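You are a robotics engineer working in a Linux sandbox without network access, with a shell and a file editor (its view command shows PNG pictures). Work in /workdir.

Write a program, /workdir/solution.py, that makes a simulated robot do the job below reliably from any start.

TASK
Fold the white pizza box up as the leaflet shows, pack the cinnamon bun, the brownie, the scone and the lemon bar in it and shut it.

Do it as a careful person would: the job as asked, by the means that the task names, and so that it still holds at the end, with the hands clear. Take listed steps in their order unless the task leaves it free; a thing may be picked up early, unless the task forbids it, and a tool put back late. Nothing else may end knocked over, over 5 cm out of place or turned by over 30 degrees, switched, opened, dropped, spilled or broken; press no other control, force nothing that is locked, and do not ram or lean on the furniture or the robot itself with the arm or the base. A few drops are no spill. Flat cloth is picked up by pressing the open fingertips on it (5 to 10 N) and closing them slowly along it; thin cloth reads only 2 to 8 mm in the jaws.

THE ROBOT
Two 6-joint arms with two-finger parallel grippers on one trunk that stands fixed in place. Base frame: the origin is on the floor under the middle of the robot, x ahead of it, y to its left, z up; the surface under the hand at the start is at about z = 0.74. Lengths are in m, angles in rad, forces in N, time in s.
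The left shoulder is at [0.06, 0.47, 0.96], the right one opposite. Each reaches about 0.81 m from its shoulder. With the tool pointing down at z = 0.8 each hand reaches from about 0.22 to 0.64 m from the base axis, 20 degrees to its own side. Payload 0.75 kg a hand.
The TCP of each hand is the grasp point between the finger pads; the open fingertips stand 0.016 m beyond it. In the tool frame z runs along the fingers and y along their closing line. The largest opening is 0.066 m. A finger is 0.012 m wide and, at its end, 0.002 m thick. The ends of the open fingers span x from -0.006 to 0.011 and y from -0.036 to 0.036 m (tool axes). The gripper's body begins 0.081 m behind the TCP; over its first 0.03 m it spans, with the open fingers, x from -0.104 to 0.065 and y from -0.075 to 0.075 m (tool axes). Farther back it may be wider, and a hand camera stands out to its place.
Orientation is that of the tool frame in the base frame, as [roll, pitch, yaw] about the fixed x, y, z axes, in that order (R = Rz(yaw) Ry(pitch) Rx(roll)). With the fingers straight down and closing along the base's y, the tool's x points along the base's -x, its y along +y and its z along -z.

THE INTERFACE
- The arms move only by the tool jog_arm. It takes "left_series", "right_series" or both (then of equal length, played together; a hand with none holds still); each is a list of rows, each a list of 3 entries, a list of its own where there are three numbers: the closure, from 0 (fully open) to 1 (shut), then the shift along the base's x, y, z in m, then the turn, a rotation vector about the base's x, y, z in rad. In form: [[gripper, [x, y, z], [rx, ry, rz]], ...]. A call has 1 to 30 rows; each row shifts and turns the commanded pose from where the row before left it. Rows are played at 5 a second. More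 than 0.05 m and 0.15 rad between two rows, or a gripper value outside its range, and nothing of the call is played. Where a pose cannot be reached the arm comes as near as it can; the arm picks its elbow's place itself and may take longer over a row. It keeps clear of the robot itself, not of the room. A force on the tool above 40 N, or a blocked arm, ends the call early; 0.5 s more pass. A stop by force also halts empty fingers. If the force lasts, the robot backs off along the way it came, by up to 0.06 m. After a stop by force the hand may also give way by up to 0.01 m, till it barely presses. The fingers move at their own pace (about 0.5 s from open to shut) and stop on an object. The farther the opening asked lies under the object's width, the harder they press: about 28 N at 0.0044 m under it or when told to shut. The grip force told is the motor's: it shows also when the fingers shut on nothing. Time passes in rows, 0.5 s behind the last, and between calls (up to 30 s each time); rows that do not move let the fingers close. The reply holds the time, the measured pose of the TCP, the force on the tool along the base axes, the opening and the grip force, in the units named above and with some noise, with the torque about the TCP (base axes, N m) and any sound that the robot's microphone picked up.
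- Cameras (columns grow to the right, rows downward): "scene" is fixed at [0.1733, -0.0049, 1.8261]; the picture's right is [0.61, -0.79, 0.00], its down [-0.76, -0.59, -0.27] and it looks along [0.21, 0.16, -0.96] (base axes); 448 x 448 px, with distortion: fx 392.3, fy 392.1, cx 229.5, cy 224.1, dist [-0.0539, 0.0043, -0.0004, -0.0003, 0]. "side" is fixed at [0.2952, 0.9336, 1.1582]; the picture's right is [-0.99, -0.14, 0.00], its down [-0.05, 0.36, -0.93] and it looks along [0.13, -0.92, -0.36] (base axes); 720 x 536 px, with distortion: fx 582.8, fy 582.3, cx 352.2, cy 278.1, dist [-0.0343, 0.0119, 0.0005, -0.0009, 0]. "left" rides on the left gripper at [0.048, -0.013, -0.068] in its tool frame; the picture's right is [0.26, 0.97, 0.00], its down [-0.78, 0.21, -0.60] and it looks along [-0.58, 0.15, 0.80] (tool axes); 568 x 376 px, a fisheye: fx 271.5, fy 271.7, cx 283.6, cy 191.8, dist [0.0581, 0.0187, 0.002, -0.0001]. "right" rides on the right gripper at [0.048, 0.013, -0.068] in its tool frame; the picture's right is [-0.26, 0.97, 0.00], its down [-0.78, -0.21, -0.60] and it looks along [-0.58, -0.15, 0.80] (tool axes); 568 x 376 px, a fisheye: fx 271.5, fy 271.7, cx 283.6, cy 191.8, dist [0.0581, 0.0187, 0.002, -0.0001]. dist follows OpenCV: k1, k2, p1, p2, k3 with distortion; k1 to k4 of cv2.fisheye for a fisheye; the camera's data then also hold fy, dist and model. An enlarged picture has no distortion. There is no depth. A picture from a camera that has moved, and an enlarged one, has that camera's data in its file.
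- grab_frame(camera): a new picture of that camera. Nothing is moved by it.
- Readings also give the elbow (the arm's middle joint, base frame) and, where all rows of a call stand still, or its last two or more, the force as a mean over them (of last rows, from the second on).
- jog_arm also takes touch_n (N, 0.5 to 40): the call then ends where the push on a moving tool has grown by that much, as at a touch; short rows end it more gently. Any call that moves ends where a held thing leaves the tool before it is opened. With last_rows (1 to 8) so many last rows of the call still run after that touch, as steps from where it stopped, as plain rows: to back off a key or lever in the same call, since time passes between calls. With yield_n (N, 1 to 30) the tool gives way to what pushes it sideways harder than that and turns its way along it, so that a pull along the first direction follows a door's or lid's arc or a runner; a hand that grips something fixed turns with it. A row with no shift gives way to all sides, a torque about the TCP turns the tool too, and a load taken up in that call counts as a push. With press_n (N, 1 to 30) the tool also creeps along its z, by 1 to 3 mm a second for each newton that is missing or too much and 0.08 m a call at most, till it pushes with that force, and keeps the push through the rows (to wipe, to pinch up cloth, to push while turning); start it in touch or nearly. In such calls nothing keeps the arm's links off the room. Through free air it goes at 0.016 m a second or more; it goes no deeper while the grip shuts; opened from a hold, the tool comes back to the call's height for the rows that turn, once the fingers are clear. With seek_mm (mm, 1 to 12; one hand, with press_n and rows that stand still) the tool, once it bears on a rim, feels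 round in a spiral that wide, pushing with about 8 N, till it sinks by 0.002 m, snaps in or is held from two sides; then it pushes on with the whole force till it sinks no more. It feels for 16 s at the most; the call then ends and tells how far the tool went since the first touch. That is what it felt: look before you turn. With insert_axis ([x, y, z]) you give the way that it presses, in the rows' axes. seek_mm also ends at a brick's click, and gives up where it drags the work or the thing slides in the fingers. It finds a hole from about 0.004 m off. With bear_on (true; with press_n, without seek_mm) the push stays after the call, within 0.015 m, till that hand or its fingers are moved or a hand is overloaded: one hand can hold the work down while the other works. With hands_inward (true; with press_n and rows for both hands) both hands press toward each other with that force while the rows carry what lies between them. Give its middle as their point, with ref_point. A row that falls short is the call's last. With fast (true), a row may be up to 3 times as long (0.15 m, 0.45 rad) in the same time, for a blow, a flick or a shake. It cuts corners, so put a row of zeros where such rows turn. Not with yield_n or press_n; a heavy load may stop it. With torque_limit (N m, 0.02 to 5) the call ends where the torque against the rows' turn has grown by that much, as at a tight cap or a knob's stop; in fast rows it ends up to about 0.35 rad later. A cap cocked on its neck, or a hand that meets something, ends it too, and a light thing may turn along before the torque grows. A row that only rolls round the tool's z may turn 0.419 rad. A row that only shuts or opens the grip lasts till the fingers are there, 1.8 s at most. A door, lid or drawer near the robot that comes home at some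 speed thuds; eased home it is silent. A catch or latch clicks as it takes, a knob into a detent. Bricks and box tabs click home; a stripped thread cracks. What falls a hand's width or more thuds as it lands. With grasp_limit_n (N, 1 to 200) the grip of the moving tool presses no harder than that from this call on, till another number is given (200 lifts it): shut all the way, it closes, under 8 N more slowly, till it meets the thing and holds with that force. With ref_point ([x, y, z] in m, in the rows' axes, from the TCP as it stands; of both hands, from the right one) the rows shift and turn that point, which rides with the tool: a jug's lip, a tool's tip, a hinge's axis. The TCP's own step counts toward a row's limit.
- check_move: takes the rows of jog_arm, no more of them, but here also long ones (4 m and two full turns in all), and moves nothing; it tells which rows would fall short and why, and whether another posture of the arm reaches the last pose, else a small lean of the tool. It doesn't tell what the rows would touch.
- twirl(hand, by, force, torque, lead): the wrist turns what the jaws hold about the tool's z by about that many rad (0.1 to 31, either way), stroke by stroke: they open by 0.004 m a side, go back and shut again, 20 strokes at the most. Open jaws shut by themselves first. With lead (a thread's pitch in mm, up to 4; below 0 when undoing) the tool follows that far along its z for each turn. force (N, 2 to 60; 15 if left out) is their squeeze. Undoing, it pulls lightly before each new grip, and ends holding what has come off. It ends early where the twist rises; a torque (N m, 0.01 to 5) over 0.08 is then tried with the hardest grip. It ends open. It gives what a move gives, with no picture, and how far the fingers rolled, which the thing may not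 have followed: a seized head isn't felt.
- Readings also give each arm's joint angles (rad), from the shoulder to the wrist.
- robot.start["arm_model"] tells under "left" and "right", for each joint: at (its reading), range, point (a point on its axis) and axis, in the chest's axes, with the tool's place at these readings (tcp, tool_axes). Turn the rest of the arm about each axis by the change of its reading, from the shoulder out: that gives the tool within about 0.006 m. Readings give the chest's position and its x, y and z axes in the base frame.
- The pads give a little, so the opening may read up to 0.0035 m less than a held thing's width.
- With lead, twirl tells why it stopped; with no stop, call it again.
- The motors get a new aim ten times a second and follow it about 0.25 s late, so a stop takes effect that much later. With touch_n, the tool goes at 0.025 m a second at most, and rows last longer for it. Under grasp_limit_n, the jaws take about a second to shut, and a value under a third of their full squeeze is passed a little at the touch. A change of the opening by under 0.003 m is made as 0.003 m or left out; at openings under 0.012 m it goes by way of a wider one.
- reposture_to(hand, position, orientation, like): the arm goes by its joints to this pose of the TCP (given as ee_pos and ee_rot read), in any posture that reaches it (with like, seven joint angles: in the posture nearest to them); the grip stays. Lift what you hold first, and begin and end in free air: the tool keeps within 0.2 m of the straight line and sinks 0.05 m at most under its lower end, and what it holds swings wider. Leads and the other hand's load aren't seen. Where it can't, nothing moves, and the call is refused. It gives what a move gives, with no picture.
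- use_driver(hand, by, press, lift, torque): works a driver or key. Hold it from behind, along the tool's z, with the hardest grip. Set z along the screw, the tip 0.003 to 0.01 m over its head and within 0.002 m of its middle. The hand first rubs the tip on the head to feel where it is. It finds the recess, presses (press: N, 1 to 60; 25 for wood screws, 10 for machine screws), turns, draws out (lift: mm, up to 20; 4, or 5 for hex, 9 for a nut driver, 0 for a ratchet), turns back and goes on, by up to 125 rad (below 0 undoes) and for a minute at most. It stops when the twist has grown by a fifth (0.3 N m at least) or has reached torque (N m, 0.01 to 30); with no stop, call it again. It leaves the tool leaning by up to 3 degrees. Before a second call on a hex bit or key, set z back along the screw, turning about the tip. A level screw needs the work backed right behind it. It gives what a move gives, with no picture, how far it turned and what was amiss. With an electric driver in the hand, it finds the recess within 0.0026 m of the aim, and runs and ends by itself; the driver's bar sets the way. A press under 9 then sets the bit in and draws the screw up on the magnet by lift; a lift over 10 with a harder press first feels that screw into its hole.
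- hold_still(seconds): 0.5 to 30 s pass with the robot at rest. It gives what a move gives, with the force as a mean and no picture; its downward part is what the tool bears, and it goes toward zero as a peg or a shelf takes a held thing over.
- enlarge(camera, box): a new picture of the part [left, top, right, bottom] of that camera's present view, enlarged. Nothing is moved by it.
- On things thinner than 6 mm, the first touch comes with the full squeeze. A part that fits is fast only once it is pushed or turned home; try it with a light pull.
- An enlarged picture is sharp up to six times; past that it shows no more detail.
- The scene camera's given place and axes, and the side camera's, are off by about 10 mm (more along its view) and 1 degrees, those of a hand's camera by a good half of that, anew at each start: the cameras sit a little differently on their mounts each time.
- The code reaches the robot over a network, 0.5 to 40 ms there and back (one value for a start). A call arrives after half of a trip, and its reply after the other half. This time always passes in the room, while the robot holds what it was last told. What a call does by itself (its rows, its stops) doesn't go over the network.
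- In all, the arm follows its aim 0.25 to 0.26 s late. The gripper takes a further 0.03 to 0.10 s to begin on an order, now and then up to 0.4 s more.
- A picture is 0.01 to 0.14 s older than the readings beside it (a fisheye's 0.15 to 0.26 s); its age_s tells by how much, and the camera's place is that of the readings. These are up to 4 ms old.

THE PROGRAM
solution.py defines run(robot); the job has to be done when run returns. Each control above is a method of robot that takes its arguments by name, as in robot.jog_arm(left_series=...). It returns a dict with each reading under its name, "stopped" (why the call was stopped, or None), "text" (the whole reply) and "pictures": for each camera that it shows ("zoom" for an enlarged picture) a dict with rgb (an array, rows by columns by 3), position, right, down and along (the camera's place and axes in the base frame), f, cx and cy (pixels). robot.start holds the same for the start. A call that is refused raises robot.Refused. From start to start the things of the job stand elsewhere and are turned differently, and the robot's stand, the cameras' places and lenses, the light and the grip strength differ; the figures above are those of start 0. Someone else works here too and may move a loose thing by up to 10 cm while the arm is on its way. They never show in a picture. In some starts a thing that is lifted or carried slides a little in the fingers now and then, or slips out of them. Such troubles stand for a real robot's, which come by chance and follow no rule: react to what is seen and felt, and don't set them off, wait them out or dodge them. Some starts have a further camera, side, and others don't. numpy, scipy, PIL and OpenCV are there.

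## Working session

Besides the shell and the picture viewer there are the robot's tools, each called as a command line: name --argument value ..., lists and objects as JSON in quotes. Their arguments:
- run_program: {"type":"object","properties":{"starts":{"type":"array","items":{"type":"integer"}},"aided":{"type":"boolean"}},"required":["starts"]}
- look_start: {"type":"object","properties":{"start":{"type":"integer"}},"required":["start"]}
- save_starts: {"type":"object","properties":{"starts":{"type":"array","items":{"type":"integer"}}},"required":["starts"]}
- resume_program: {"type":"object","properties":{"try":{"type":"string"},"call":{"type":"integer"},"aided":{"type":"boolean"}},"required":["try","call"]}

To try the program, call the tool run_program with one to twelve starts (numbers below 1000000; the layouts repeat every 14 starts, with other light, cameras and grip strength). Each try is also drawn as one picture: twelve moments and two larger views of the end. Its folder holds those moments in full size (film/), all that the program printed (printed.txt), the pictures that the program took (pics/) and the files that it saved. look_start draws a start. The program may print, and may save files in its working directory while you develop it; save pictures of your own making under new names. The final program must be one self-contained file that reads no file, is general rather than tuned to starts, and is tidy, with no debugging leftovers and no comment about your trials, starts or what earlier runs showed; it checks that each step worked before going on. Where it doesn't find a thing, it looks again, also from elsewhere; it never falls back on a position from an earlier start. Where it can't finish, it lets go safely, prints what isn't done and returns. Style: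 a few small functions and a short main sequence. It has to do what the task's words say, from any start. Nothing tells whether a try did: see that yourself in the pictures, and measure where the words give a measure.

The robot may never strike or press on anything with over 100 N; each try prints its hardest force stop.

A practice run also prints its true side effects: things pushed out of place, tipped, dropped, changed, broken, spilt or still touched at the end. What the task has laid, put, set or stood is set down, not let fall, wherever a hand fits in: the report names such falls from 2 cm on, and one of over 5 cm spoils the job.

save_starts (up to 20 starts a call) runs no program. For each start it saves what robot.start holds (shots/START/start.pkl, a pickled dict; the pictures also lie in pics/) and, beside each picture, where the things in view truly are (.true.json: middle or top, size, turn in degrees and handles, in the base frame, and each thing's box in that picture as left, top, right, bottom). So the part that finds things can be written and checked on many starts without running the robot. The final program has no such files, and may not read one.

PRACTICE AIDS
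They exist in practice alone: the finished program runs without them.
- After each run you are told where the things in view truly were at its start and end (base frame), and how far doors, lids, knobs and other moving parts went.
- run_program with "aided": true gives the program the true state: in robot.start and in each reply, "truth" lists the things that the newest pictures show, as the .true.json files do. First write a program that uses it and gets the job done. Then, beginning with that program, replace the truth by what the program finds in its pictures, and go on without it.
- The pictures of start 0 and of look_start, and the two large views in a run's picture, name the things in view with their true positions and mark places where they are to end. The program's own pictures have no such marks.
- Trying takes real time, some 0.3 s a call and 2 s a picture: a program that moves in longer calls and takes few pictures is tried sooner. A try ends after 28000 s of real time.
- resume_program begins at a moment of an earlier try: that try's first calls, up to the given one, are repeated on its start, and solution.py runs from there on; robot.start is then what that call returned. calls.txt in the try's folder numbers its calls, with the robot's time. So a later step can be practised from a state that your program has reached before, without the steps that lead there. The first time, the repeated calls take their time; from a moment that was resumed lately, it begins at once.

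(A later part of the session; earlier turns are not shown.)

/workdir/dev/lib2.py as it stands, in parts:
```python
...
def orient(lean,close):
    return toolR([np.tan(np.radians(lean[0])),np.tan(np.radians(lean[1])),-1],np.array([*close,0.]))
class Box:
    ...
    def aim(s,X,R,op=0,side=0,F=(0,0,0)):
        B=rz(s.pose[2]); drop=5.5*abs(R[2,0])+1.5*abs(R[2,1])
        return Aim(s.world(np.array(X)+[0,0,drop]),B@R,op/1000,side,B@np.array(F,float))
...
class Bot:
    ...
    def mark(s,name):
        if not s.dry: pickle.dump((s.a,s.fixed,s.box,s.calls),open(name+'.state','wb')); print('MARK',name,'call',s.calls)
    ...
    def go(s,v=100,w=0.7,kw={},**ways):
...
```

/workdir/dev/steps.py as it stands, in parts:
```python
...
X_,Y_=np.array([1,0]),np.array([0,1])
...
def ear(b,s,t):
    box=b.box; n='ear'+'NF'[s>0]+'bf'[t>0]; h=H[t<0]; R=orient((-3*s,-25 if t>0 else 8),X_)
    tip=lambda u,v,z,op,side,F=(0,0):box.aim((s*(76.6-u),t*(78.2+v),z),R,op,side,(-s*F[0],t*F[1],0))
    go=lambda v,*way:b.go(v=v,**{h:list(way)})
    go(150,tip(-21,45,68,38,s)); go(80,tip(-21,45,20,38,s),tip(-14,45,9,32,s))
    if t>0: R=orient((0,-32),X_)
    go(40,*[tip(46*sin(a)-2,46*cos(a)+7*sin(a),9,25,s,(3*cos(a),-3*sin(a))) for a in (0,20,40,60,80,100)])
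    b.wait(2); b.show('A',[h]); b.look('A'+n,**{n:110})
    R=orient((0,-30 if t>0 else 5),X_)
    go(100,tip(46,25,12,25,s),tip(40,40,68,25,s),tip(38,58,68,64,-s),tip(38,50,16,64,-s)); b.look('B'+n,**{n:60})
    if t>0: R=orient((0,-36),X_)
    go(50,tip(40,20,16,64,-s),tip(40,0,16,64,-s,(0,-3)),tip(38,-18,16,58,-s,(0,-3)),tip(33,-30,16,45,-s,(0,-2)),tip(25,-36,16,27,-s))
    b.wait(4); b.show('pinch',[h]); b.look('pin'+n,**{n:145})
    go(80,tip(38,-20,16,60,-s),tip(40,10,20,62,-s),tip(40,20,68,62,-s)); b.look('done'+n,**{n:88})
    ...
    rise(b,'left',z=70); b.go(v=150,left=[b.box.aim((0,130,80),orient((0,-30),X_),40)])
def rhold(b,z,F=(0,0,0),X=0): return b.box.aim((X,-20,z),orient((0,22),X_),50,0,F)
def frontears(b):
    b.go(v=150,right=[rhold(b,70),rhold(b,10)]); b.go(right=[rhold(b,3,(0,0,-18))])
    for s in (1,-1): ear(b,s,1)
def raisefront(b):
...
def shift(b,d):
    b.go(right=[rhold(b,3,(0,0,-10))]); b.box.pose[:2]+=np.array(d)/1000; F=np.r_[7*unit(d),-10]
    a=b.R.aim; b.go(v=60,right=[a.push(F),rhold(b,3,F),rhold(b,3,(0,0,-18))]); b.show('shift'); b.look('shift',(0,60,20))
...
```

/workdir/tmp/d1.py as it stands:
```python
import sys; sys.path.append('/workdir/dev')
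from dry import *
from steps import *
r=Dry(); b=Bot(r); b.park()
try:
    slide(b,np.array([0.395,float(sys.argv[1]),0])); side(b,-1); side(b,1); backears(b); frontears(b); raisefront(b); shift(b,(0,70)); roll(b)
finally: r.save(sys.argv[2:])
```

```bash
cd /workdir; cat dev/model.py; echo ------; cat dev/clear.py; echo -----; cat dev/kin.py; echo ----; cat dev/cam.py
```

```text
import numpy as np
from kin import *
TABLE=0.74
def _panels():
    def both(half): return half+[(-x,y) for x,y in half[::-1]]
    P={'floor':(None,(0,0),(0,0),both([(76.6,81.6),(76.6,-81.6)])),
       'front':('floor',(0,81.6),(0,1),both([(78.1,132.6),(78.1,81.6)])),
       'rim':('front',(0,132.6),(0,1),both([(73.9,139.4),(73.9,132.6)])),
       'inner':('rim',(0,139.4),(0,1),both([(24,187.2),(27,190.3),(57,190.3),(60,187.2),(70.8,187.2),(73.9,139.4)])),
       'back':('floor',(0,-81.6),(0,-1),both([(76.6,-81.6),(76.6,-132.4)])),
       'lid':('back',(0,-132.4),(0,-1),both([(72.4,-132.4),(72.4,-285)])),
       'flap':('lid',(0,-285),(0,-1),both([(66.8,-285),(55,-325.8)]))}
    for s,n in ((-1,'N'),(1,'F')):
        def m(pts,t=1): return [(s*x,t*y) for x,y in pts][::s*t]
        P['side'+n]=('floor',(s*76.6,0),(s,0),m([(76.6,78.3),(127.7,78.3),(127.7,-78.3),(76.6,-78.3)]))
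        for t,e in ((1,'f'),(-1,'b')):
            P['ear'+n+e]=('side'+n,(0,t*78.2),(0,t),m([(79.7,136.7),(115.5,136.7),(125.8,116.8),(125.8,78.2),(79.7,78.2)],t))
        P['wing'+n]=('lid',(s*72.2,0),(s,0),m([(72.2,-138.2),(80,-140),(88.5,-145.5),(96,-153.7),(105.5,-167.5),(114.8,-185.7),(114.8,-260.2),(72.2,-277)]))
    return P
PANELS=_panels()
def frames(ang):
    """each panel's (R,t): flat blank coordinates (mm) -> box frame"""
    T={}
    for n,(par,o,d,_) in PANELS.items():
        if par is None: T[n]=(np.eye(3),np.zeros(3)); continue
        o=np.array([*o,1.5]); R=rv(np.radians(ang.get(n,0))*np.array([d[1],-d[0],0.])); A,a=T[par]
        T[n]=(A@R,A@(o-R@o)+a)
    return T
def polys(ang,z=1.5):
    return {n:np.c_[PANELS[n][3],np.full(len(PANELS[n][3]),z)]@R.T+t for n,(R,t) in frames(ang).items()}
NAMES={'right side':'sideN','left side':'sideF','right front ear':'earNf','right back ear':'earNb','left front ear':'earFf','left back ear':'earFb','front wall':'front','wall top':'rim','inner wall':'inner','back wall':'back','lid':'lid','right lid wing':'wingN','left lid wing':'wingF','lid flap':'flap'}
------
"""clearance checks and drawings (development only)"""
import numpy as np, cv2
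from scipy.spatial import cKDTree
from model import *
def _box(x0,x1,y0,y1,z0,z1,st=0.006):
    g=[np.linspace(a,b,max(2,int((b-a)/st)+2)) for a,b in ((x0,x1),(y0,y1),(z0,z1))]
    P=np.stack(np.meshgrid(*g,indexing='ij'),-1).reshape(-1,3)
    e=np.zeros(len(P),bool)
    for k in range(3): e|=(P[:,k]==g[k][0])|(P[:,k]==g[k][-1])
    return P[e]
BODY={'rail':_box(-.02,.03,-.075,.075,-.111,-.078),'house':_box(-.028,.028,-.03,.03,-.2,-.111),'d405':np.r_[_box(-.118,-.065,-.022,.022,-.155,-.098),_box(-.07,-.02,-.015,.015,-.14,-.11)]}
def _finger():
    P=[]
    zs=[-.078,-.055,-.035,.016]
    for z in np.linspace(-.078,.016,24):
        x0,x1,y0,y1=[np.interp(z,zs,v) for v in ([-.016,-.016,-.012,-.0015],[.03,.033,.026,.0095],[.007,.007,.005,0],[.028,.028,.023,.0015])]
        P+=[[x,y,z] for x in np.linspace(x0,x1,6) for y in (y0,y1)]+[[x,(y0+y1)/2,z] for x in (x0,x1)]
    return np.array(P)
FING=_finger()
def parts(h,p,R,op,q=None):
    s=0.013*(1 if h=='right' else -1)
    D=dict(BODY,fish=_box(.03,.065,s-.014,s+.014,-.095,-.06))
    D['f+']=FING+[0,op/2,0]; D['f-']=(FING+[0,op/2,0])*[1,-1,1]
    D={k:v@R.T+p for k,v in D.items()}
    if q is not None:
        _,_,P,_=chain(h,q); e,w=P[2],P[3]; a=unit(w-e); u=unit(np.cross(a,[0.1,0.2,1])); v=np.cross(a,u)
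        D['fore']=np.array([e+t*(w-e)+0.033*(np.cos(k)*u+np.sin(k)*v) for t in np.linspace(0,1.08,30) for k in np.arange(12)*0.524])
    return D
def handhand(A,B):
    best=(9,'')
    for a,P in A.items():
        t=cKDTree(P)
        for b,Q in B.items(): best=min(best,(t.query(Q)[0].min(),a+'/'+b))
    return best
def static(A):
    best=(9,'')
    for a,P in A.items():
        if a[0]=='f' and a[1] in '+-': d=9
        else: d=P[:,2].min()-TABLE
        best=min(best,(d,a+'/table'))
        dx,dz=P[:,0]-0.2,P[:,2]-0.833
        best=min(best,(np.where((dx<0)&(dz<0),np.maximum(dx,dz),np.hypot(np.maximum(dx,0),np.maximum(dz,0))).min(),a+'/platform'))
    return best
def tobox(P,fr): return (P-[fr[0],fr[1],TABLE])@rz(fr[2])*1000
def topanels(A,fr,ang,thr=8):
    out=[]
    for n,(R,t) in frames(ang).items():
        poly=np.array(PANELS[n][3],'f4')
        for a,P in A.items():
            L=(tobox(P,fr)-t)@R; dz=np.abs(L[:,2]-1.5)-1.5
            k=(dz<thr)&(L[:,:2]>poly.min(0)-thr).all(1)&(L[:,:2]<poly.max(0)+thr).all(1)
            if not k.any(): continue
            dp=np.array([-cv2.pointPolygonTest(poly,(float(x),float(y)),True) for x,y in L[k,:2]])
            d=np.hypot(np.maximum(dp,0),np.maximum(dz[k],0)).min()
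            if d<thr: out.append((round(d),a+'/'+n))
    return sorted(out)
def draw(hands,fr,ang,title='',k=0.8,size=(400,300)):
    ims=[]
    for ax,org in (((1,0),(0.58,0.5)),((1,2),(0.58,0.92)),((0,2),(0.5,0.92))):
        im=np.full((size[1],size[0],3),255,'u1')
        sg=np.array([1,1 if ax[1]==0 else -1])
        f=lambda P:(P[:,ax]*sg*k+np.array(org)*size).astype('i4')
        for h,A in hands.items():
            for P in A.values(): cv2.polylines(im,[cv2.convexHull(f(tobox(P,fr)))],True,(200,60,0) if h=='left' else (0,0,200))
        for P in polys(ang).values(): cv2.polylines(im,[f(P)],True,(0,130,0))
        cv2.rectangle(im,(0,0),size,(0,0,0)); ims.append(im)
    cv2.putText(ims[0],title,(3,14),0,0.45,(0,0,0))
    return np.hstack(ims)
-----
import numpy as np
from scipy.spatial.transform import Rotation as Rot
SH={'left':np.array([0.06,0.47,0.96]),'right':np.array([0.06,-0.47,0.96])}
SG={'left':np.array([-1,1,1,-1,1,-1.]),'right':np.ones(6)}
L1=np.hypot(0.05955,0.3); A1=np.arctan2(0.05955,0.3); L2=0.3; L3=0.1997
LO=np.array([-3.05,-1.815,0.035,-3.05,-1.83,-3.05]); HI=np.array([3.05,1.2217,3.1,3.05,2.199,3.05])
RT=np.array([[0,0,1],[0,1,0],[-1,0,0.]])
def rx(a): c,s=np.cos(a),np.sin(a); return np.array([[1,0,0],[0,c,-s],[0,s,c]])
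def ry(a): c,s=np.cos(a),np.sin(a); return np.array([[c,0,s],[0,1,0],[-s,0,c]])
def rz(a): c,s=np.cos(a),np.sin(a); return np.array([[c,-s,0],[s,c,0],[0,0,1]])
def rv(v): return Rot.from_rotvec(v).as_matrix()
def lg(R): return Rot.from_matrix(R).as_rotvec()
def unit(v): v=np.asarray(v,float); return v/np.linalg.norm(v)
def joints(r,h): return np.array(r[h+'_joint angles'])[[0,1,3,4,5,6]]*SG[h]
def pose(r,h): return np.array(r[h+'_ee_pos']),Rot.from_euler('xyz',r[h+'_ee_rot']).as_matrix()
def chain(h,q):
    R0=rz(q[0]); e=SH[h]+R0@ry(q[1]+A1)@[0,0,L1]
    R2=R0@ry(q[1]+q[2]-np.pi/2); w=e+R2[:,0]*L2
    R3=R2@rx(q[3]); R4=R3@ry(q[4]); R=R4@rx(q[5])@RT
    p=w+R[:,2]*L3
    return p,R,np.array([SH[h],SH[h],e,w,w,w]),np.array([[0,0,1],R0[:,1],R0[:,1],R2[:,0],R3[:,1],R4[:,0]])
def fk(h,q): return chain(h,q)[:2]
def jac(h,q):
    p,R,P,A=chain(h,q); return np.vstack([np.cross(A,p-P).T,A.T])
def ik(h,p,R,near=None):
    w=p-R[:,2]*L3-SH[h]; d=np.linalg.norm(w)
    if d>L1+L2-1e-6: return None
    q0=np.arctan2(w[1],w[0]); r=np.hypot(w[0],w[1])
    up=np.arctan2(r,w[2])-np.arccos((L1**2+d*d-L2**2)/(2*L1*d))
    q1=up-A1; q2=np.pi-np.arccos((L1**2+L2**2-d*d)/(2*L1*L2))+A1
    M=(rz(q0)@ry(q1+q2-np.pi/2)).T@R@RT.T
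    q4=np.arccos(np.clip(M[0,0],-1,1)); q3=np.arctan2(M[1,0],-M[2,0]); q5=np.arctan2(M[0,1],M[0,2])
    return np.array([q0,q1,q2,q3,q4,q5])
def toolR(z,y):
    z=unit(z); y=unit(y-z*np.dot(y,z)); return np.c_[np.cross(y,z),y,z]
----
import numpy as np, cv2
def project(p, X):
    """world points -> pixels for a picture dict"""
    X=np.asarray(X,float)
    d=X-p['position']
    c=np.stack([d@p['right'],d@p['down'],d@p['along']],-1)
    return cam_project(p,c)
def cam_project(p,c):
    x,y,z=c[...,0],c[...,1],c[...,2]
    fy=p.get('fy',p['f']); m=p.get('model'); k=p.get('dist')
    if m=='fisheye':
        r=np.hypot(x,y)+1e-12; t=np.arctan2(r,z)
        td=t*(1+k[0]*t**2+k[1]*t**4+k[2]*t**6+k[3]*t**8)
        a,b=x/r*td,y/r*td
    else:
        a,b=x/z,y/z
        if k is not None:
            r2=a*a+b*b; g=1+k[0]*r2+k[1]*r2**2+k[4]*r2**3
            a,b=a*g+2*k[2]*a*b+k[3]*(r2+2*a*a), b*g+k[2]*(r2+2*b*b)+2*k[3]*a*b
    return np.stack([p['cx']+p['f']*a,p['cy']+fy*b],-1)
def topview(p,z,x0,x1,y0,y1,res):
    xs=np.arange(x1,x0,-res); ys=np.arange(y1,y0,-res)
    X,Y=np.meshgrid(xs,ys,indexing='ij')
    uv=project(p,np.stack([X,Y,np.full_like(X,z)],-1)).astype('f4')
    return cv2.remap(np.ascontiguousarray(p['rgb']),uv[...,0],uv[...,1],cv2.INTER_CUBIC)
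def cam_rays(p,uv):
    uv=np.asarray(uv,float); k=p.get('dist')
    a=(uv[...,0]-p['cx'])/p['f']; b=(uv[...,1]-p['cy'])/p.get('fy',p['f'])
    if p.get('model')=='fisheye':
        td=np.hypot(a,b)+1e-12; t=td.copy()
        for _ in range(20): t=td/(1+k[0]*t**2+k[1]*t**4+k[2]*t**6+k[3]*t**8)
        return np.stack([a/td*np.sin(t),b/td*np.sin(t),np.cos(t)],-1)
    x,y=a,b
    if k is not None:
        for _ in range(10):
            r2=x*x+y*y; g=1+k[0]*r2+k[1]*r2**2; x,y=a/g,b/g
    return np.stack([x,y,np.ones_like(x)],-1)
```

```bash
cd /workdir; ls; ls runs/024_start1 | head -50; ls tmp | head -50; cat dev/mont.py; cat dev/blank.py
```

```text
dev
pics
runs
shots
solution.py
start0
tmp
001_atearFbsc.pkl
002_AearFbsc.pkl
003_BearFbsc.pkl
004_pinearFbsc.pkl
005_doneearFbsc.pkl
006_atearNbsc.pkl
007_AearNbsc.pkl
008_BearNbsc.pkl
009_pinearNbsc.pkl
010_doneearNbsc.pkl
011_atearFfsc.pkl
012_AearFfsc.pkl
013_BearFfsc.pkl
014_pinearFfsc.pkl
015_doneearFfsc.pkl
calls.txt
ears-1.state
film
film.png
pics
printed.txt
solution.py
z001_atearFbsc.png
z002_AearFbsc.png
z003_BearFbsc.png
z004_pinearFbsc.png
z005_doneearFbsc.png
z006_atearNbsc.png
z007_AearNbsc.png
z008_BearNbsc.png
z009_pinearNbsc.png
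z010_doneearNbsc.png
z011_atearFfsc.png
z012_AearFfsc.png
z013_BearFfsc.png
z014_pinearFfsc.png
z015_doneearFfsc.png
cal.pkl
d.pkl
d1.py
m.png
m2.png
import sys,glob,cv2,numpy as np
fs=sorted(glob.glob(sys.argv[1]+'/z*.png')); cols=int(sys.argv[2]); w=int(sys.argv[3])
if len(sys.argv)>4: fs=[fs[i] for i in eval(sys.argv[4]) if i<len(fs)]
ims=[]
for f in fs:
    im=cv2.imread(f); k=min(w/im.shape[1],w*0.75/im.shape[0]); im=cv2.resize(im,None,fx=k,fy=k,interpolation=cv2.INTER_AREA)
    c=np.zeros((int(w*0.75)+1,w+1,3),'u1'); c[:im.shape[0],:im.shape[1]]=im
    cv2.putText(c,f.split('/')[-1][1:-4],(3,14),0,0.5,(0,0,255),1); ims.append(c)
ims+=[ims[0]*0]*(-len(ims)%cols)
cv2.imwrite('/workdir/tmp/m.png',np.vstack([np.hstack(ims[i:i+cols]) for i in range(0,len(ims),cols)]))
import numpy as np, cv2
from cam import *
from kin import *
HALF=np.array([(0,187.2),(24,187.2),(27,190.3),(57,190.3),(60,187.2),(70.8,187.2),(73.9,142),(73.9,132.6),(78.1,132.6),(78.1,81.6),(79.6,81.6),(79.6,136.9),(115.6,136.9),(125.9,117),(125.9,78.3),(127.7,78.3),(127.7,-78.3),(125.6,-78.3),(125.6,-116.5),(115.4,-136.4),(79.8,-136.4),(79.8,-81.6),(76.6,-81.6),(76.6,-132.5),(72.6,-132.5),(72.6,-138.2),(80,-140),(88.5,-145.5),(96,-153.7),(105.5,-167.5),(114.8,-185.7),(114.8,-260.2),(72.6,-277),(72.6,-284),(66.8,-284.5),(55,-325.8),(0,-325.8)])/1000
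SLOT=np.array([(23.7,71.7),(23.7,76),(60.2,76),(60.2,71.7),(23.7,71.7)])/1000
def edge_points(step=0.004,minlen=0.008):
    P=[];N=[];ID=[]
    for k,(poly,sg) in enumerate(((HALF,1),(SLOT,-1))):
        for i,(a,b) in enumerate(zip(poly[:-1],poly[1:])):
            L=np.linalg.norm(b-a)
            if L<minlen: continue
            if k==0 and i in (8,10,20,22): continue
            t=(b-a)/L; n=sg*np.array([-t[1],t[0]])
            m=max(1,int((L-0.003)/step))
            for u in (np.arange(m)+0.5)/m:
                p=a+t*(0.0015+u*(L-0.003))
                for s in (1,-1): P.append([s*p[0],p[1],0.003]); N.append([s*n[0],n[1],0]); ID.append(100*k+i)
    return np.array(P),np.array(N),np.array(ID)
def sample(im,uv):
    sh=uv.shape[:-1]; uv=uv.reshape(-1,sh[-1],2).astype('f4')
    return cv2.remap(im,uv[...,0],uv[...,1],cv2.INTER_LINEAR,borderValue=np.nan).reshape(sh+im.shape[2:])
def find_edges(blue,uv,n,reach):
    """bright -> darker step along n"""
    s=np.arange(-reach-3,reach+3.01,0.5)
    v=sample(blue,uv[:,None]+s[None,:,None]*n[:,None])
    g=v[:,:-2]-v[:,2:]; s=s[1:-1]
    g=np.nan_to_num(g)
    sc=g*np.exp(-0.5*(s/(reach*1.0))**2); sc[:,:5]=0; sc[:,-5:]=0
    k=np.clip(sc.argmax(1),5,len(s)-6); i=np.arange(len(k))
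    a,b,c=g[i,k-1],g[i,k],g[i,k+1]
    off=s[k]+0.5*np.clip(0.5*(a-c)/(a-2*b+c-1e-6),-1,1)
    inner=v[i,k+1-5]; outer=v[i,k+1+5]
    return off,np.nan_to_num(inner),np.nan_to_num(outer),b
```

View /workdir/start0/pics/000_scene.png

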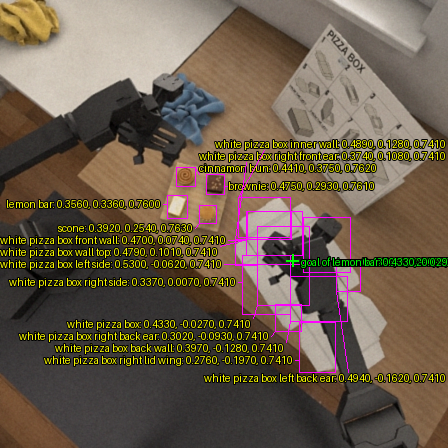

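```bash
cd /workdir; python3 - <<'E'
import re
s=open('dev/steps.py').read()
s=s.replace("R=orient((-3*s,-25 if t>0 else 8),X_)","R=orient((-3*s,-33 if t>0 else 8),X_)")
s=s.replace("if t>0: R=orient((0,-32),X_)","if t>0: R=orient((0,-35),X_)")
s=s.replace("R=orient((0,-30 if t>0 else 5),X_)","R=orient((0,-33 if t>0 else 5),X_)")
open('dev/steps.py','w').write(s)
E
python3 tmp/d1.py -0.155 AearFf pinearFf AearNf 90front horiz click 2>&1 | tail -32
```

```text
oversideF  42s 25:fish/table 26:d405/rail | l el0.94 p0.68 r1.1..1.1 r el1.20 p0.90 r1.9..2.0 | l:0:f+/floor,0:f-/floor r:0:f+/sideF
donesideF  44s 25:fish/table 23:d405/rail | l el0.94 p0.68 r1.0..1.1 r el1.41 p0.92 r1.9..2.0 | l: r:
AearFb    52s 25:fish/table 23:d405/f- | l el0.85 p0.74 r1.0..1.1 r el1.41 p0.71 r1.8..2.0 | l:0:f+/floor,0:f-/floor r:0:f+/earFb,6:f+/back,6:f+/floor,7:f-/back,7:f-/floor
BearFb    54s 25:fish/table | l el0.85 p0.74 r1.1..1.1 r el1.73 p0.67 r1.9..2.0 | l:0:f+/floor,0:f-/floor r:6:f-/earFb
pinearFb  60s 25:fish/table | l el0.85 p0.74 r1.1..1.1 r el1.56 p0.77 r1.9..2.1 | l:0:f+/floor,0:f-/floor r:0:f+/sideF,0:f-/earFb,6:f+/earFb
doneearFb  62s 25:fish/table | l el0.85 p0.74 r1.1..1.1 r el1.58 p0.80 r2.0..2.1 | l:0:f+/floor,0:f-/floor r:
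AearNb    68s 25:fish/table | l el0.85 p0.74 r1.1..1.1 r el1.81 p0.37 r1.9..2.0 | l:0:f+/floor,0:f-/floor r:0:f-/earNb,6:f-/back,6:f-/floor,7:f+/back,7:f+/floor
BearNb    70s 25:fish/table | l el0.85 p0.74 r1.1..1.1 r el2.04 p0.49 r2.0..2.0 | l:0:f+/floor,0:f-/floor r:6:f+/earNb
pinearNb  76s 25:fish/table | l el0.85 p0.74 r1.1..1.1 r el2.04 p0.50 r2.0..2.2 | l:0:f+/floor,0:f-/floor r:0:f+/earNb,0:f-/sideN,6:f-/earNb
doneearNb  78s 25:fish/table | l el0.85 p0.74 r1.1..1.1 r el2.07 p0.55 r2.1..2.2 | l:0:f+/floor,0:f-/floor r:
AearFf    88s 25:fish/table | l el0.78 p0.74 r1.0..1.3 r el1.91 p0.52 r1.6..2.1 | l:6:f+/floor,6:f+/front,6:f-/floor,6:f-/front r:0:f+/floor,0:f-/floor
BearFf    90s  | l el0.96 p0.77 r1.1..1.2 r el1.92 p0.52 r1.6..1.6 | l: r:0:f+/floor,0:f-/floor
Traceback (most recent call last):
  File "/workdir/tmp/d1.py", line 6, in <module>
    slide(b,np.array([0.395,float(sys.argv[1]),0])); side(b,-1); side(b,1); backears(b); frontears(b); raisefront(b); shift(b,(0,70)); roll(b)
                                                                                         ~~~~~~~~~^^^
  File "/workdir/dev/steps.py", line 55, in frontears
    for s in (1,-1): ear(b,s,1)
                     ~~~^^^^^^^
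  File "/workdir/dev/steps.py", line 44, in ear
    go(50,tip(40,20,16,64,-s),tip(40,0,16,64,-s,(0,-3)),tip(38,-18,16,58,-s,(0,-3)),tip(33,-30,16,45,-s,(0,-2)),tip(25,-36,16,27,-s))
    ~~^^^^^^^^^^^^^^^^^^^^^^^^^^^^^^^^^^^^^^^^^^^^^^^^^^^^^^^^^^^^^^^^^^^^^^^^^^^^^^^^^^^^^^^^^^^^^^^^^^^^^^^^^^^^^^^^^^^^^^^^^^^^^^^
  File "/workdir/dev/steps.py", line 36, in <lambda>
    go=lambda v,*way:b.go(v=v,**{h:list(way)})
                     ~~~~^^^^^^^^^^^^^^^^^^^^^
  File "/workdir/dev/lib2.py", line 92, in go
    steps.append({h:(s.a[h].solve(a),a) for h,a in mid.items()})
                     ~~~~~~~~~~~~^^^
  File "/workdir/dev/lib2.py", line 44, in solve
    if q is None or (q-s.off<LO).any() or (q-s.off>HI).any() or q[2]-s.off[2]<0.42: raise Unreachable('%s hand, %s %s'%(s.h,a.P*1000,q if q is None else q.round(2).tolist()))
                                                                                    ^^^^^^^^^^^^^^^^^^^^^^^^^^^^^^^^^^^^^^^^^^^^^^^^^^^^^^^^^^^^^^^^^^^^^^^^^^^^^^^^^^^^^^^^^^
lib2.Unreachable: left hand, [432.6 -85.8 759.2] [-0.8, 1.25, 0.54, -0.53, 0.95, 0.99]
```

```bash
cd /workdir; python3 - <<'E'
s=open('dev/steps.py').read()
s=s.replace("""b.go(right=[rhold(b,3,(0,0,-18))])
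    for s in (1,-1): ear(b,s,1)""","""shift(b,(0,40))
    for s in (1,-1): ear(b,s,1); b.mark('ear%d'%s)""")
s=s.replace("if t>0: R=orient((0,-36),X_)","if t>0: R=orient((0,-30),X_)")
s=s.replace("if t>0: R=orient((0,-35),X_)","if t>0: R=orient((0,-30),X_)")
s=s.replace("-33 if t>0","-28 if t>0")
open('dev/steps.py','w').write(s)
s=open('tmp/d1.py').read()
s=s.replace("shift(b,(0,70))","shift(b,(0,30))")
open('tmp/d1.py','w').write(s)
E
python3 tmp/d1.py -0.155 AearFf pinearFf AearNf 90front horiz click 2>&1 | tail -20
```

```text
Traceback (most recent call last):
  File "/workdir/tmp/d1.py", line 6, in <module>
    slide(b,np.array([0.395,float(sys.argv[1]),0])); side(b,-1); side(b,1); backears(b); frontears(b); raisefront(b); shift(b,(0,30)); roll(b)
                                                                                         ~~~~~~~~~^^^
  File "/workdir/dev/steps.py", line 55, in frontears
    for s in (1,-1): ear(b,s,1); b.mark('ear%d'%s)
                     ~~~^^^^^^^
  File "/workdir/dev/steps.py", line 44, in ear
    go(50,tip(40,20,16,64,-s),tip(40,0,16,64,-s,(0,-3)),tip(38,-18,16,58,-s,(0,-3)),tip(33,-30,16,45,-s,(0,-2)),tip(25,-36,16,27,-s))
    ~~^^^^^^^^^^^^^^^^^^^^^^^^^^^^^^^^^^^^^^^^^^^^^^^^^^^^^^^^^^^^^^^^^^^^^^^^^^^^^^^^^^^^^^^^^^^^^^^^^^^^^^^^^^^^^^^^^^^^^^^^^^^^^^^
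  File "/workdir/dev/steps.py", line 36, in <lambda>
    go=lambda v,*way:b.go(v=v,**{h:list(way)})
                     ~~~~^^^^^^^^^^^^^^^^^^^^^
  File "/workdir/dev/lib2.py", line 92, in go
    steps.append({h:(s.a[h].solve(a),a) for h,a in mid.items()})
                     ~~~~~~~~~~~~^^^
  File "/workdir/dev/lib2.py", line 44, in solve
    if q is None or (q-s.off<LO).any() or (q-s.off>HI).any() or q[2]-s.off[2]<0.42: raise Unreachable('%s hand, %s %s'%(s.h,a.P*1000,q if q is None else q.round(2).tolist()))
                                                                                    ^^^^^^^^^^^^^^^^^^^^^^^^^^^^^^^^^^^^^^^^^^^^^^^^^^^^^^^^^^^^^^^^^^^^^^^^^^^^^^^^^^^^^^^^^^
lib2.Unreachable: left hand, [446.6 -72.8 758.8] [-0.81, 1.25, 0.5, -0.42, 1.04, 0.91]
```

```bash
cd /workdir; sed -i 's/shift(b,(0,40))/shift(b,(0,80))/' dev/steps.py; sed -i 's/ shift(b,(0,30));//' tmp/d1.py
python3 tmp/d1.py -0.155 AearFf pinearFf AearNf 90front horiz click 2>&1 | tail -19
```

```text
pinearNb  76s 25:fish/table | l el0.85 p0.74 r1.1..1.1 r el2.04 p0.50 r2.0..2.2 | l:0:f+/floor,0:f-/floor r:0:f+/earNb,0:f-/sideN,6:f-/earNb
doneearNb  78s 25:fish/table | l el0.85 p0.74 r1.1..1.1 r el2.07 p0.55 r2.1..2.2 | l:0:f+/floor,0:f-/floor r:
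shift     84s 25:fish/table | l el0.85 p0.74 r1.0..1.1 r el1.70 p0.52 r1.6..2.1 | l: r:0:f+/floor,0:f-/floor
AearFf    90s  | l el1.13 p0.72 r1.1..1.4 r el1.70 p0.56 r1.9..1.9 | l:6:f+/floor,6:f+/front,6:f-/floor,6:f-/front,8:f+/earFf r:0:f+/floor,0:f-/floor
BearFf    93s  | l el1.26 p0.73 r1.2..1.3 r el1.70 p0.56 r1.9..1.9 | l: r:0:f+/floor,0:f-/floor
pinearFf  99s  | l el0.89 p0.84 r1.1..1.3 r el1.70 p0.56 r1.9..1.9 | l:0:f+/earFf,0:f+/sideF,0:f-/earFf r:0:f+/floor,0:f-/floor
doneearFf 100s  | l el0.93 p0.86 r1.1..1.2 r el1.70 p0.56 r1.9..1.9 | l: r:0:f+/floor,0:f-/floor
AearNf   107s  | l el1.34 p0.44 r1.2..1.5 r el1.70 p0.56 r1.9..1.9 | l:6:f+/floor,6:f+/front,6:f-/floor,6:f-/front,8:f-/earNf r:0:f+/floor,0:f-/floor
BearNf   109s  | l el1.52 p0.52 r1.2..1.4 r el1.70 p0.56 r1.9..1.9 | l: r:0:f+/floor,0:f-/floor
pinearNf 115s  | l el1.49 p0.52 r1.1..1.4 r el1.70 p0.56 r1.9..1.9 | l:0:f+/earNf,0:f-/earNf,0:f-/sideN r:0:f+/floor,0:f-/floor
doneearNf 117s  | l el1.53 p0.54 r1.2..1.3 r el1.70 p0.56 r1.9..1.9 | l: r:0:f+/floor,0:f-/floor
upfront  124s  | l el1.58 p0.63 r-0.4..1.1 r el1.70 p0.56 r1.9..1.9 | l:0:f+/inner r:0:f+/floor,0:f-/floor
restfront 126s  | l el1.60 p0.69 r-0.4..-0.3 r el1.70 p0.56 r1.9..1.9 | l:6:f-/inner r:0:f+/floor,0:f-/floor
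90front  133s 20:f-/fish | l el1.15 p0.70 r-0.7..-0.3 r el1.70 p0.56 r1.9..1.9 | l:0:f+/inner r:0:f+/floor,0:f-/floor
51front  135s  | l el1.20 p0.88 r-0.7..-0.4 r el1.70 p0.56 r1.9..1.9 | l: r:0:f+/floor,0:f-/floor
horiz    140s 12:f-/fish | l el0.94 p0.50 r-1.0..-0.2 r el1.70 p0.56 r1.9..1.9 | l:0:f-/inner r:0:f+/floor,0:f-/floor
down     141s 1:rail/fish | l el0.94 p1.15 r-1.0..-1.0 r el1.70 p0.56 r1.9..1.9 | l:0:f-/inner,1:f+/front,4:f+/earNf,6:f+/rim r:0:f+/floor,0:f-/floor
click    143s 1:rail/fish | l el1.02 p1.12 r-1.0..-1.0 r el1.70 p0.56 r1.9..1.9 | l:0:f+/earNf,0:f+/front,0:f+/rim,0:f-/inner,0:f-/rim,2:f+/inner,2:f-/earNf,2:f-/front r:0:f+/floor,0:f-/floor
rolled   144s 1:rail/fish | l el1.01 p1.12 r-1.0..-1.0 r el1.70 p0.56 r1.9..1.9 | l: r:0:f+/floor,0:f-/floor
```

```bash
cd /workdir; sed -i 's/b.box.aim((X,-20,z),orient((0,22),X_),50,0,F)/b.box.aim((X,-28,z),orient((0,28),X_),50,0,F)/' dev/steps.py
python3 tmp/d1.py -0.155 pinearFf 90front horiz click 2>&1 | tail -17
cat > solution.py <<'E'
import sys; sys.path.append('/workdir/dev')
from steps import *
def run(robot):
    b=Bot(robot,'/workdir/runs/024_start1/ears-1.state')
    b.go(v=150,left=[b.box.aim((0,130,80),orient((0,-30),X_),40)])
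    frontears(b); raisefront(b); b.mark('front')
E
```

```text
shift     84s 25:fish/table | l el0.85 p0.74 r1.0..1.1 r el1.79 p0.51 r1.3..2.1 | l: r:0:f+/floor,0:f-/floor,1:f+/earFb,1:f-/earNb
AearFf    91s  | l el1.13 p0.72 r1.1..1.4 r el1.79 p0.51 r1.6..1.6 | l:6:f+/floor,6:f+/front,6:f-/floor,6:f-/front,8:f+/earFf r:0:f+/floor,0:f-/floor,1:f+/earFb,1:f-/earNb
BearFf    93s  | l el1.26 p0.73 r1.2..1.3 r el1.79 p0.51 r1.6..1.6 | l: r:0:f+/floor,0:f-/floor,1:f+/earFb,1:f-/earNb
pinearFf  99s  | l el0.89 p0.84 r1.1..1.3 r el1.79 p0.51 r1.6..1.6 | l:0:f+/earFf,0:f+/sideF,0:f-/earFf r:0:f+/floor,0:f-/floor,1:f+/earFb,1:f-/earNb
doneearFf 101s  | l el0.93 p0.86 r1.1..1.2 r el1.79 p0.51 r1.6..1.6 | l: r:0:f+/floor,0:f-/floor,1:f+/earFb,1:f-/earNb
AearNf   107s  | l el1.34 p0.44 r1.2..1.5 r el1.79 p0.51 r1.6..1.6 | l:6:f+/floor,6:f+/front,6:f-/floor,6:f-/front,8:f-/earNf r:0:f+/floor,0:f-/floor,1:f+/earFb,1:f-/earNb
BearNf   109s  | l el1.52 p0.52 r1.2..1.4 r el1.79 p0.51 r1.6..1.6 | l: r:0:f+/floor,0:f-/floor,1:f+/earFb,1:f-/earNb
pinearNf 115s  | l el1.49 p0.52 r1.1..1.4 r el1.79 p0.51 r1.6..1.6 | l:0:f+/earNf,0:f-/earNf,0:f-/sideN r:0:f+/floor,0:f-/floor,1:f+/earFb,1:f-/earNb
doneearNf 117s  | l el1.53 p0.54 r1.2..1.3 r el1.79 p0.51 r1.6..1.6 | l: r:0:f+/floor,0:f-/floor,1:f+/earFb,1:f-/earNb
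upfront  124s  | l el1.58 p0.63 r-0.4..1.1 r el1.79 p0.51 r1.6..1.6 | l:0:f+/inner r:0:f+/floor,0:f-/floor,1:f+/earFb,1:f-/earNb
restfront 126s  | l el1.60 p0.69 r-0.4..-0.3 r el1.79 p0.51 r1.6..1.6 | l:6:f-/inner r:0:f+/floor,0:f-/floor,1:f+/earFb,1:f-/earNb
90front  133s  | l el1.15 p0.70 r-0.7..-0.3 r el1.79 p0.51 r1.6..1.6 | l:0:f+/inner r:0:f+/floor,0:f-/floor,1:f+/earFb,1:f-/earNb
51front  135s  | l el1.20 p0.88 r-0.7..-0.4 r el1.79 p0.51 r1.6..1.6 | l: r:0:f+/floor,0:f-/floor,1:f+/earFb,1:f-/earNb
horiz    140s 26:rail/fish | l el0.94 p0.50 r-1.0..-0.2 r el1.79 p0.51 r1.6..1.6 | l:0:f-/inner r:0:f+/floor,0:f-/floor,1:f+/earFb,1:f-/earNb
down     141s 12:rail/fish | l el0.94 p1.15 r-1.0..-1.0 r el1.79 p0.51 r1.6..1.6 | l:0:f-/inner,1:f+/front,4:f+/earNf,6:f+/rim r:0:f+/floor,0:f-/floor,1:f+/earFb,1:f-/earNb
click    143s 13:rail/fish | l el1.02 p1.12 r-1.0..-1.0 r el1.79 p0.51 r1.6..1.6 | l:0:f+/earNf,0:f+/front,0:f+/rim,0:f-/inner,0:f-/rim,2:f+/inner,2:f-/earNf,2:f-/front r:0:f+/floor,0:f-/floor,1:f+/earFb,1:f-/earNb
rolled   145s 15:rail/fish | l el1.01 p1.12 r-1.0..-1.0 r el1.79 p0.51 r1.6..1.6 | l: r:0:f+/floor,0:f-/floor,1:f+/earFb,1:f-/earNb
```

resume_program --try "024_start1" --call 63 --aided true

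```text
start 1: the program ran to its end; ended at 178 s after 42 calls; force stops 0; side effects: bun box is still touched; picture: runs/025_start1/film.png
truly, at the start (base frame, m): white pizza box middle [0.39, 0.006, 0.741], turned 180.0 degrees; cinnamon bun middle [0.442, 0.301, 0.762], turned 17.0 degrees; white pizza box inside top [0.39, 0.004, 0.743], turned 180.0 degrees; brownie middle [0.356, 0.277, 0.761], turned 23.0 degrees; scone middle [0.328, 0.365, 0.763], turned 37.0 degrees; lemon bar middle [0.414, 0.39, 0.76], turned 102.0 degrees; white pizza box right side middle [0.287, 0.006, 0.741], turned to -0.0 degrees (shut 90.0, open 0.0); white pizza box right back ear middle [0.287, -0.101, 0.741], turned to 0.0 degrees (shut 90.0, open 0.0); white pizza box right front ear middle [0.288, 0.114, 0.741], turned to -0.0 degrees (shut 90.0, open 0.0); white pizza box back wall middle [0.389, -0.101, 0.741], turned to -0.0 degrees (shut 90.0, open 0.0); white pizza box front wall middle [0.39, 0.113, 0.741], turned to -0.0 degrees (shut 90.0, open 0.0); white pizza box wall top middle [0.39, 0.142, 0.741], turned to -0.0 degrees (shut 90.0, open 0.0); white pizza box right lid wing middle [0.298, -0.206, 0.741], turned to 0.0 degrees (shut 90.0, open 0.0); white pizza box left side middle [0.492, 0.006, 0.741], turned to -0.0 degrees (shut 90.0, open 0.0); white pizza box inner wall middle [0.39, 0.171, 0.741], turned to 0.0 degrees (shut 90.0, open 0.0); white pizza box lid middle [0.389, -0.203, 0.741], turned to 0.0 degrees (shut 90.0, open 0.0)
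truly, at the end (base frame, m): white pizza box middle [0.407, -0.09, 0.741], turned 176.0 degrees; cinnamon bun middle [0.442, 0.301, 0.762], turned 17.0 degrees; white pizza box inside top [0.407, -0.091, 0.743], turned 176.0 degrees; brownie middle [0.356, 0.277, 0.761], turned 23.0 degrees; scone middle [0.328, 0.365, 0.763], turned 37.0 degrees; lemon bar middle [0.414, 0.39, 0.76], turned 102.0 degrees; white pizza box right back ear middle [0.345, -0.173, 0.772], turned to 70.9 degrees (shut 90.0, open 0.0); white pizza box right side middle [0.325, -0.084, 0.767], turned to 77.3 degrees (shut 90.0, open 0.0); white pizza box back wall middle [0.399, -0.197, 0.742], turned to 0.0 degrees (shut 90.0, open 0.0); white pizza box left back ear middle [0.456, -0.179, 0.773], turned to 74.5 degrees (shut 90.0, open 0.0); white pizza box left side middle [0.489, -0.095, 0.766], turned to 76.8 degrees (shut 90.0, open 0.0); white pizza box right front ear middle [0.359, -0.006, 0.773], turned to 86.2 degrees (shut 90.0, open 0.0); white pizza box left front ear middle [0.466, -0.013, 0.773], turned to 86.0 degrees (shut 90.0, open 0.0); white pizza box front wall middle [0.414, 0.017, 0.742], turned to 0.7 degrees (shut 90.0, open 0.0); white pizza box inner wall middle [0.418, 0.074, 0.742], turned to -0.6 degrees (shut 90.0, open 0.0); white pizza box wall top middle [0.416, 0.046, 0.742], turned to -0.5 degrees (shut 90.0, open 0.0)
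truly, parts that move: white pizza box right side turns from 90 (shut) to 0 (open) degrees: -0 at the start, -0 to 87.7 on the way, 77.3 at the end; white pizza box right back ear turns from 90 (shut) to 0 (open) degrees: 0 at the start, -1 to 149.6 on the way, 70.9 at the end; white pizza box right front ear turns from 90 (shut) to 0 (open) degrees: -0 at the start, -1 to 149.5 on the way, 86.2 at the end; white pizza box back wall turns from 90 (shut) to 0 (open) degrees: -0 at the start, -0 to -0 on the way, 0 at the end; white pizza box front wall turns from 90 (shut) to 0 (open) degrees: -0 at the start, -0 to 0.7 on the way, 0.7 at the end; white pizza box wall top turns from 90 (shut) to 0 (open) degrees: -0 at the start, -0.5 to -0 on the way, -0.5 at the end; white pizza box right lid wing turns from 90 (shut) to 0 (open) degrees: 0 at the start, 0 to 0 on the way, 0 at the end; white pizza box left side turns from 90 (shut) to 0 (open) degrees: -0 at the start, -0 to 84.5 on the way, 76.8 at the end
shift 113.6 | l err [-1.7  2.  -0.6] F [-5  5  1] op 40.0 | r err [2.3 0.1 0.3] F [ -4  -3 -21] op 49.9
   T1 shift [406.1 -86.1  -3.8] sideN=77 earNb=70 earFb=74 sideF=77 
A 121.8 | l err [-3.4 -5.   2.3] F [ 7 -6 -1] op 25.0
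   T2 AearFf [406.  -86.2  -3.9] earFf=104 sideN=77 earNb=70 earFb=74 sideF=76 
   T3 BearFf [405.9 -86.2  -3.9] earFf=56 sideN=77 earNb=70 earFb=74 sideF=72 
pinch 131.8 | l err [4.3 3.  2.8] F [ 9 -7 -2] op 27.3
   T4 pinearFf [405.8 -86.4  -4. ] earFf=148 sideF=83 sideN=77 earNb=70 earFb=74 
   T5 doneearFf [405.7 -86.3  -4. ] earFf=86 sideN=77 earNb=70 earFb=74 sideF=76 
MARK ear1 call 80
A 142.9 | l err [-1.6 -6.1  1.9] F [ 3 -3 -1] op 25.5
   T6 AearNf [405.7 -86.3  -3.9] earNf=109 sideN=78 earNb=70 earFf=86 earFb=74 sideF=76 
   T7 BearNf [405.7 -86.4  -4. ] earNf=59 sideN=77 earNb=70 earFb=74 sideF=76 earFf=86 
pinch 152.9 | l err [ 0.7  0.8 -0.7] F [ 5 -5 -2] op 27.3
   T8 pinearNf [405.7 -86.4  -3.9] earNf=149 sideN=86 earNb=70 earFb=74 sideF=76 earFf=86 
   T9 doneearNf [405.7 -86.5  -3.9] earNf=86 sideN=77 earNb=70 earFb=74 sideF=76 earFf=86 
MARK ear-1 call 92
in 160.6 | l err [ 0.2 -0.4  0.2] F [  8 -15 -11] op 50.7 | r err [-12.3  12.    0. ] F [  5   1 -18] op 49.7
up 165.2 | l err [-12.2 -20.1   3.3] F [1 1 3] op 49.7 | r err [-11.   11.2   0.4] F [  6   3 -19] op 49.4
   T10 upfront [406.7 -88.6  -3.9] earNb=70 sideN=77 earNf=86 earFb=74 sideF=76 earFf=86 
   T11 restfront [406.7 -88.7  -3.9] earNb=70 sideN=77 earFb=74 sideF=76 earFf=86 earNf=86 
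90 175.4 | l err [-3.3 -7.2  3.4] F [ 6 -6  0] op 55.6 | r err [-12.6  12.    0.2] F [ -1  -8 -20] op 49.4
   T12 90front [406.7 -89.5  -3.9] earNb=70 sideN=77 earNf=86 earFf=86 earFb=74 sideF=76 
   T13 51front [406.7 -89.7  -3.9] earNb=70 sideN=77 earFb=74 sideF=76 earNf=86 earFf=86 
MARK front call 105
```

```bash
cd /workdir; python3 dev/mont.py runs/025_start1 3 420 "[0,3,7,9,10,11]"
```

```text
(no output)
```

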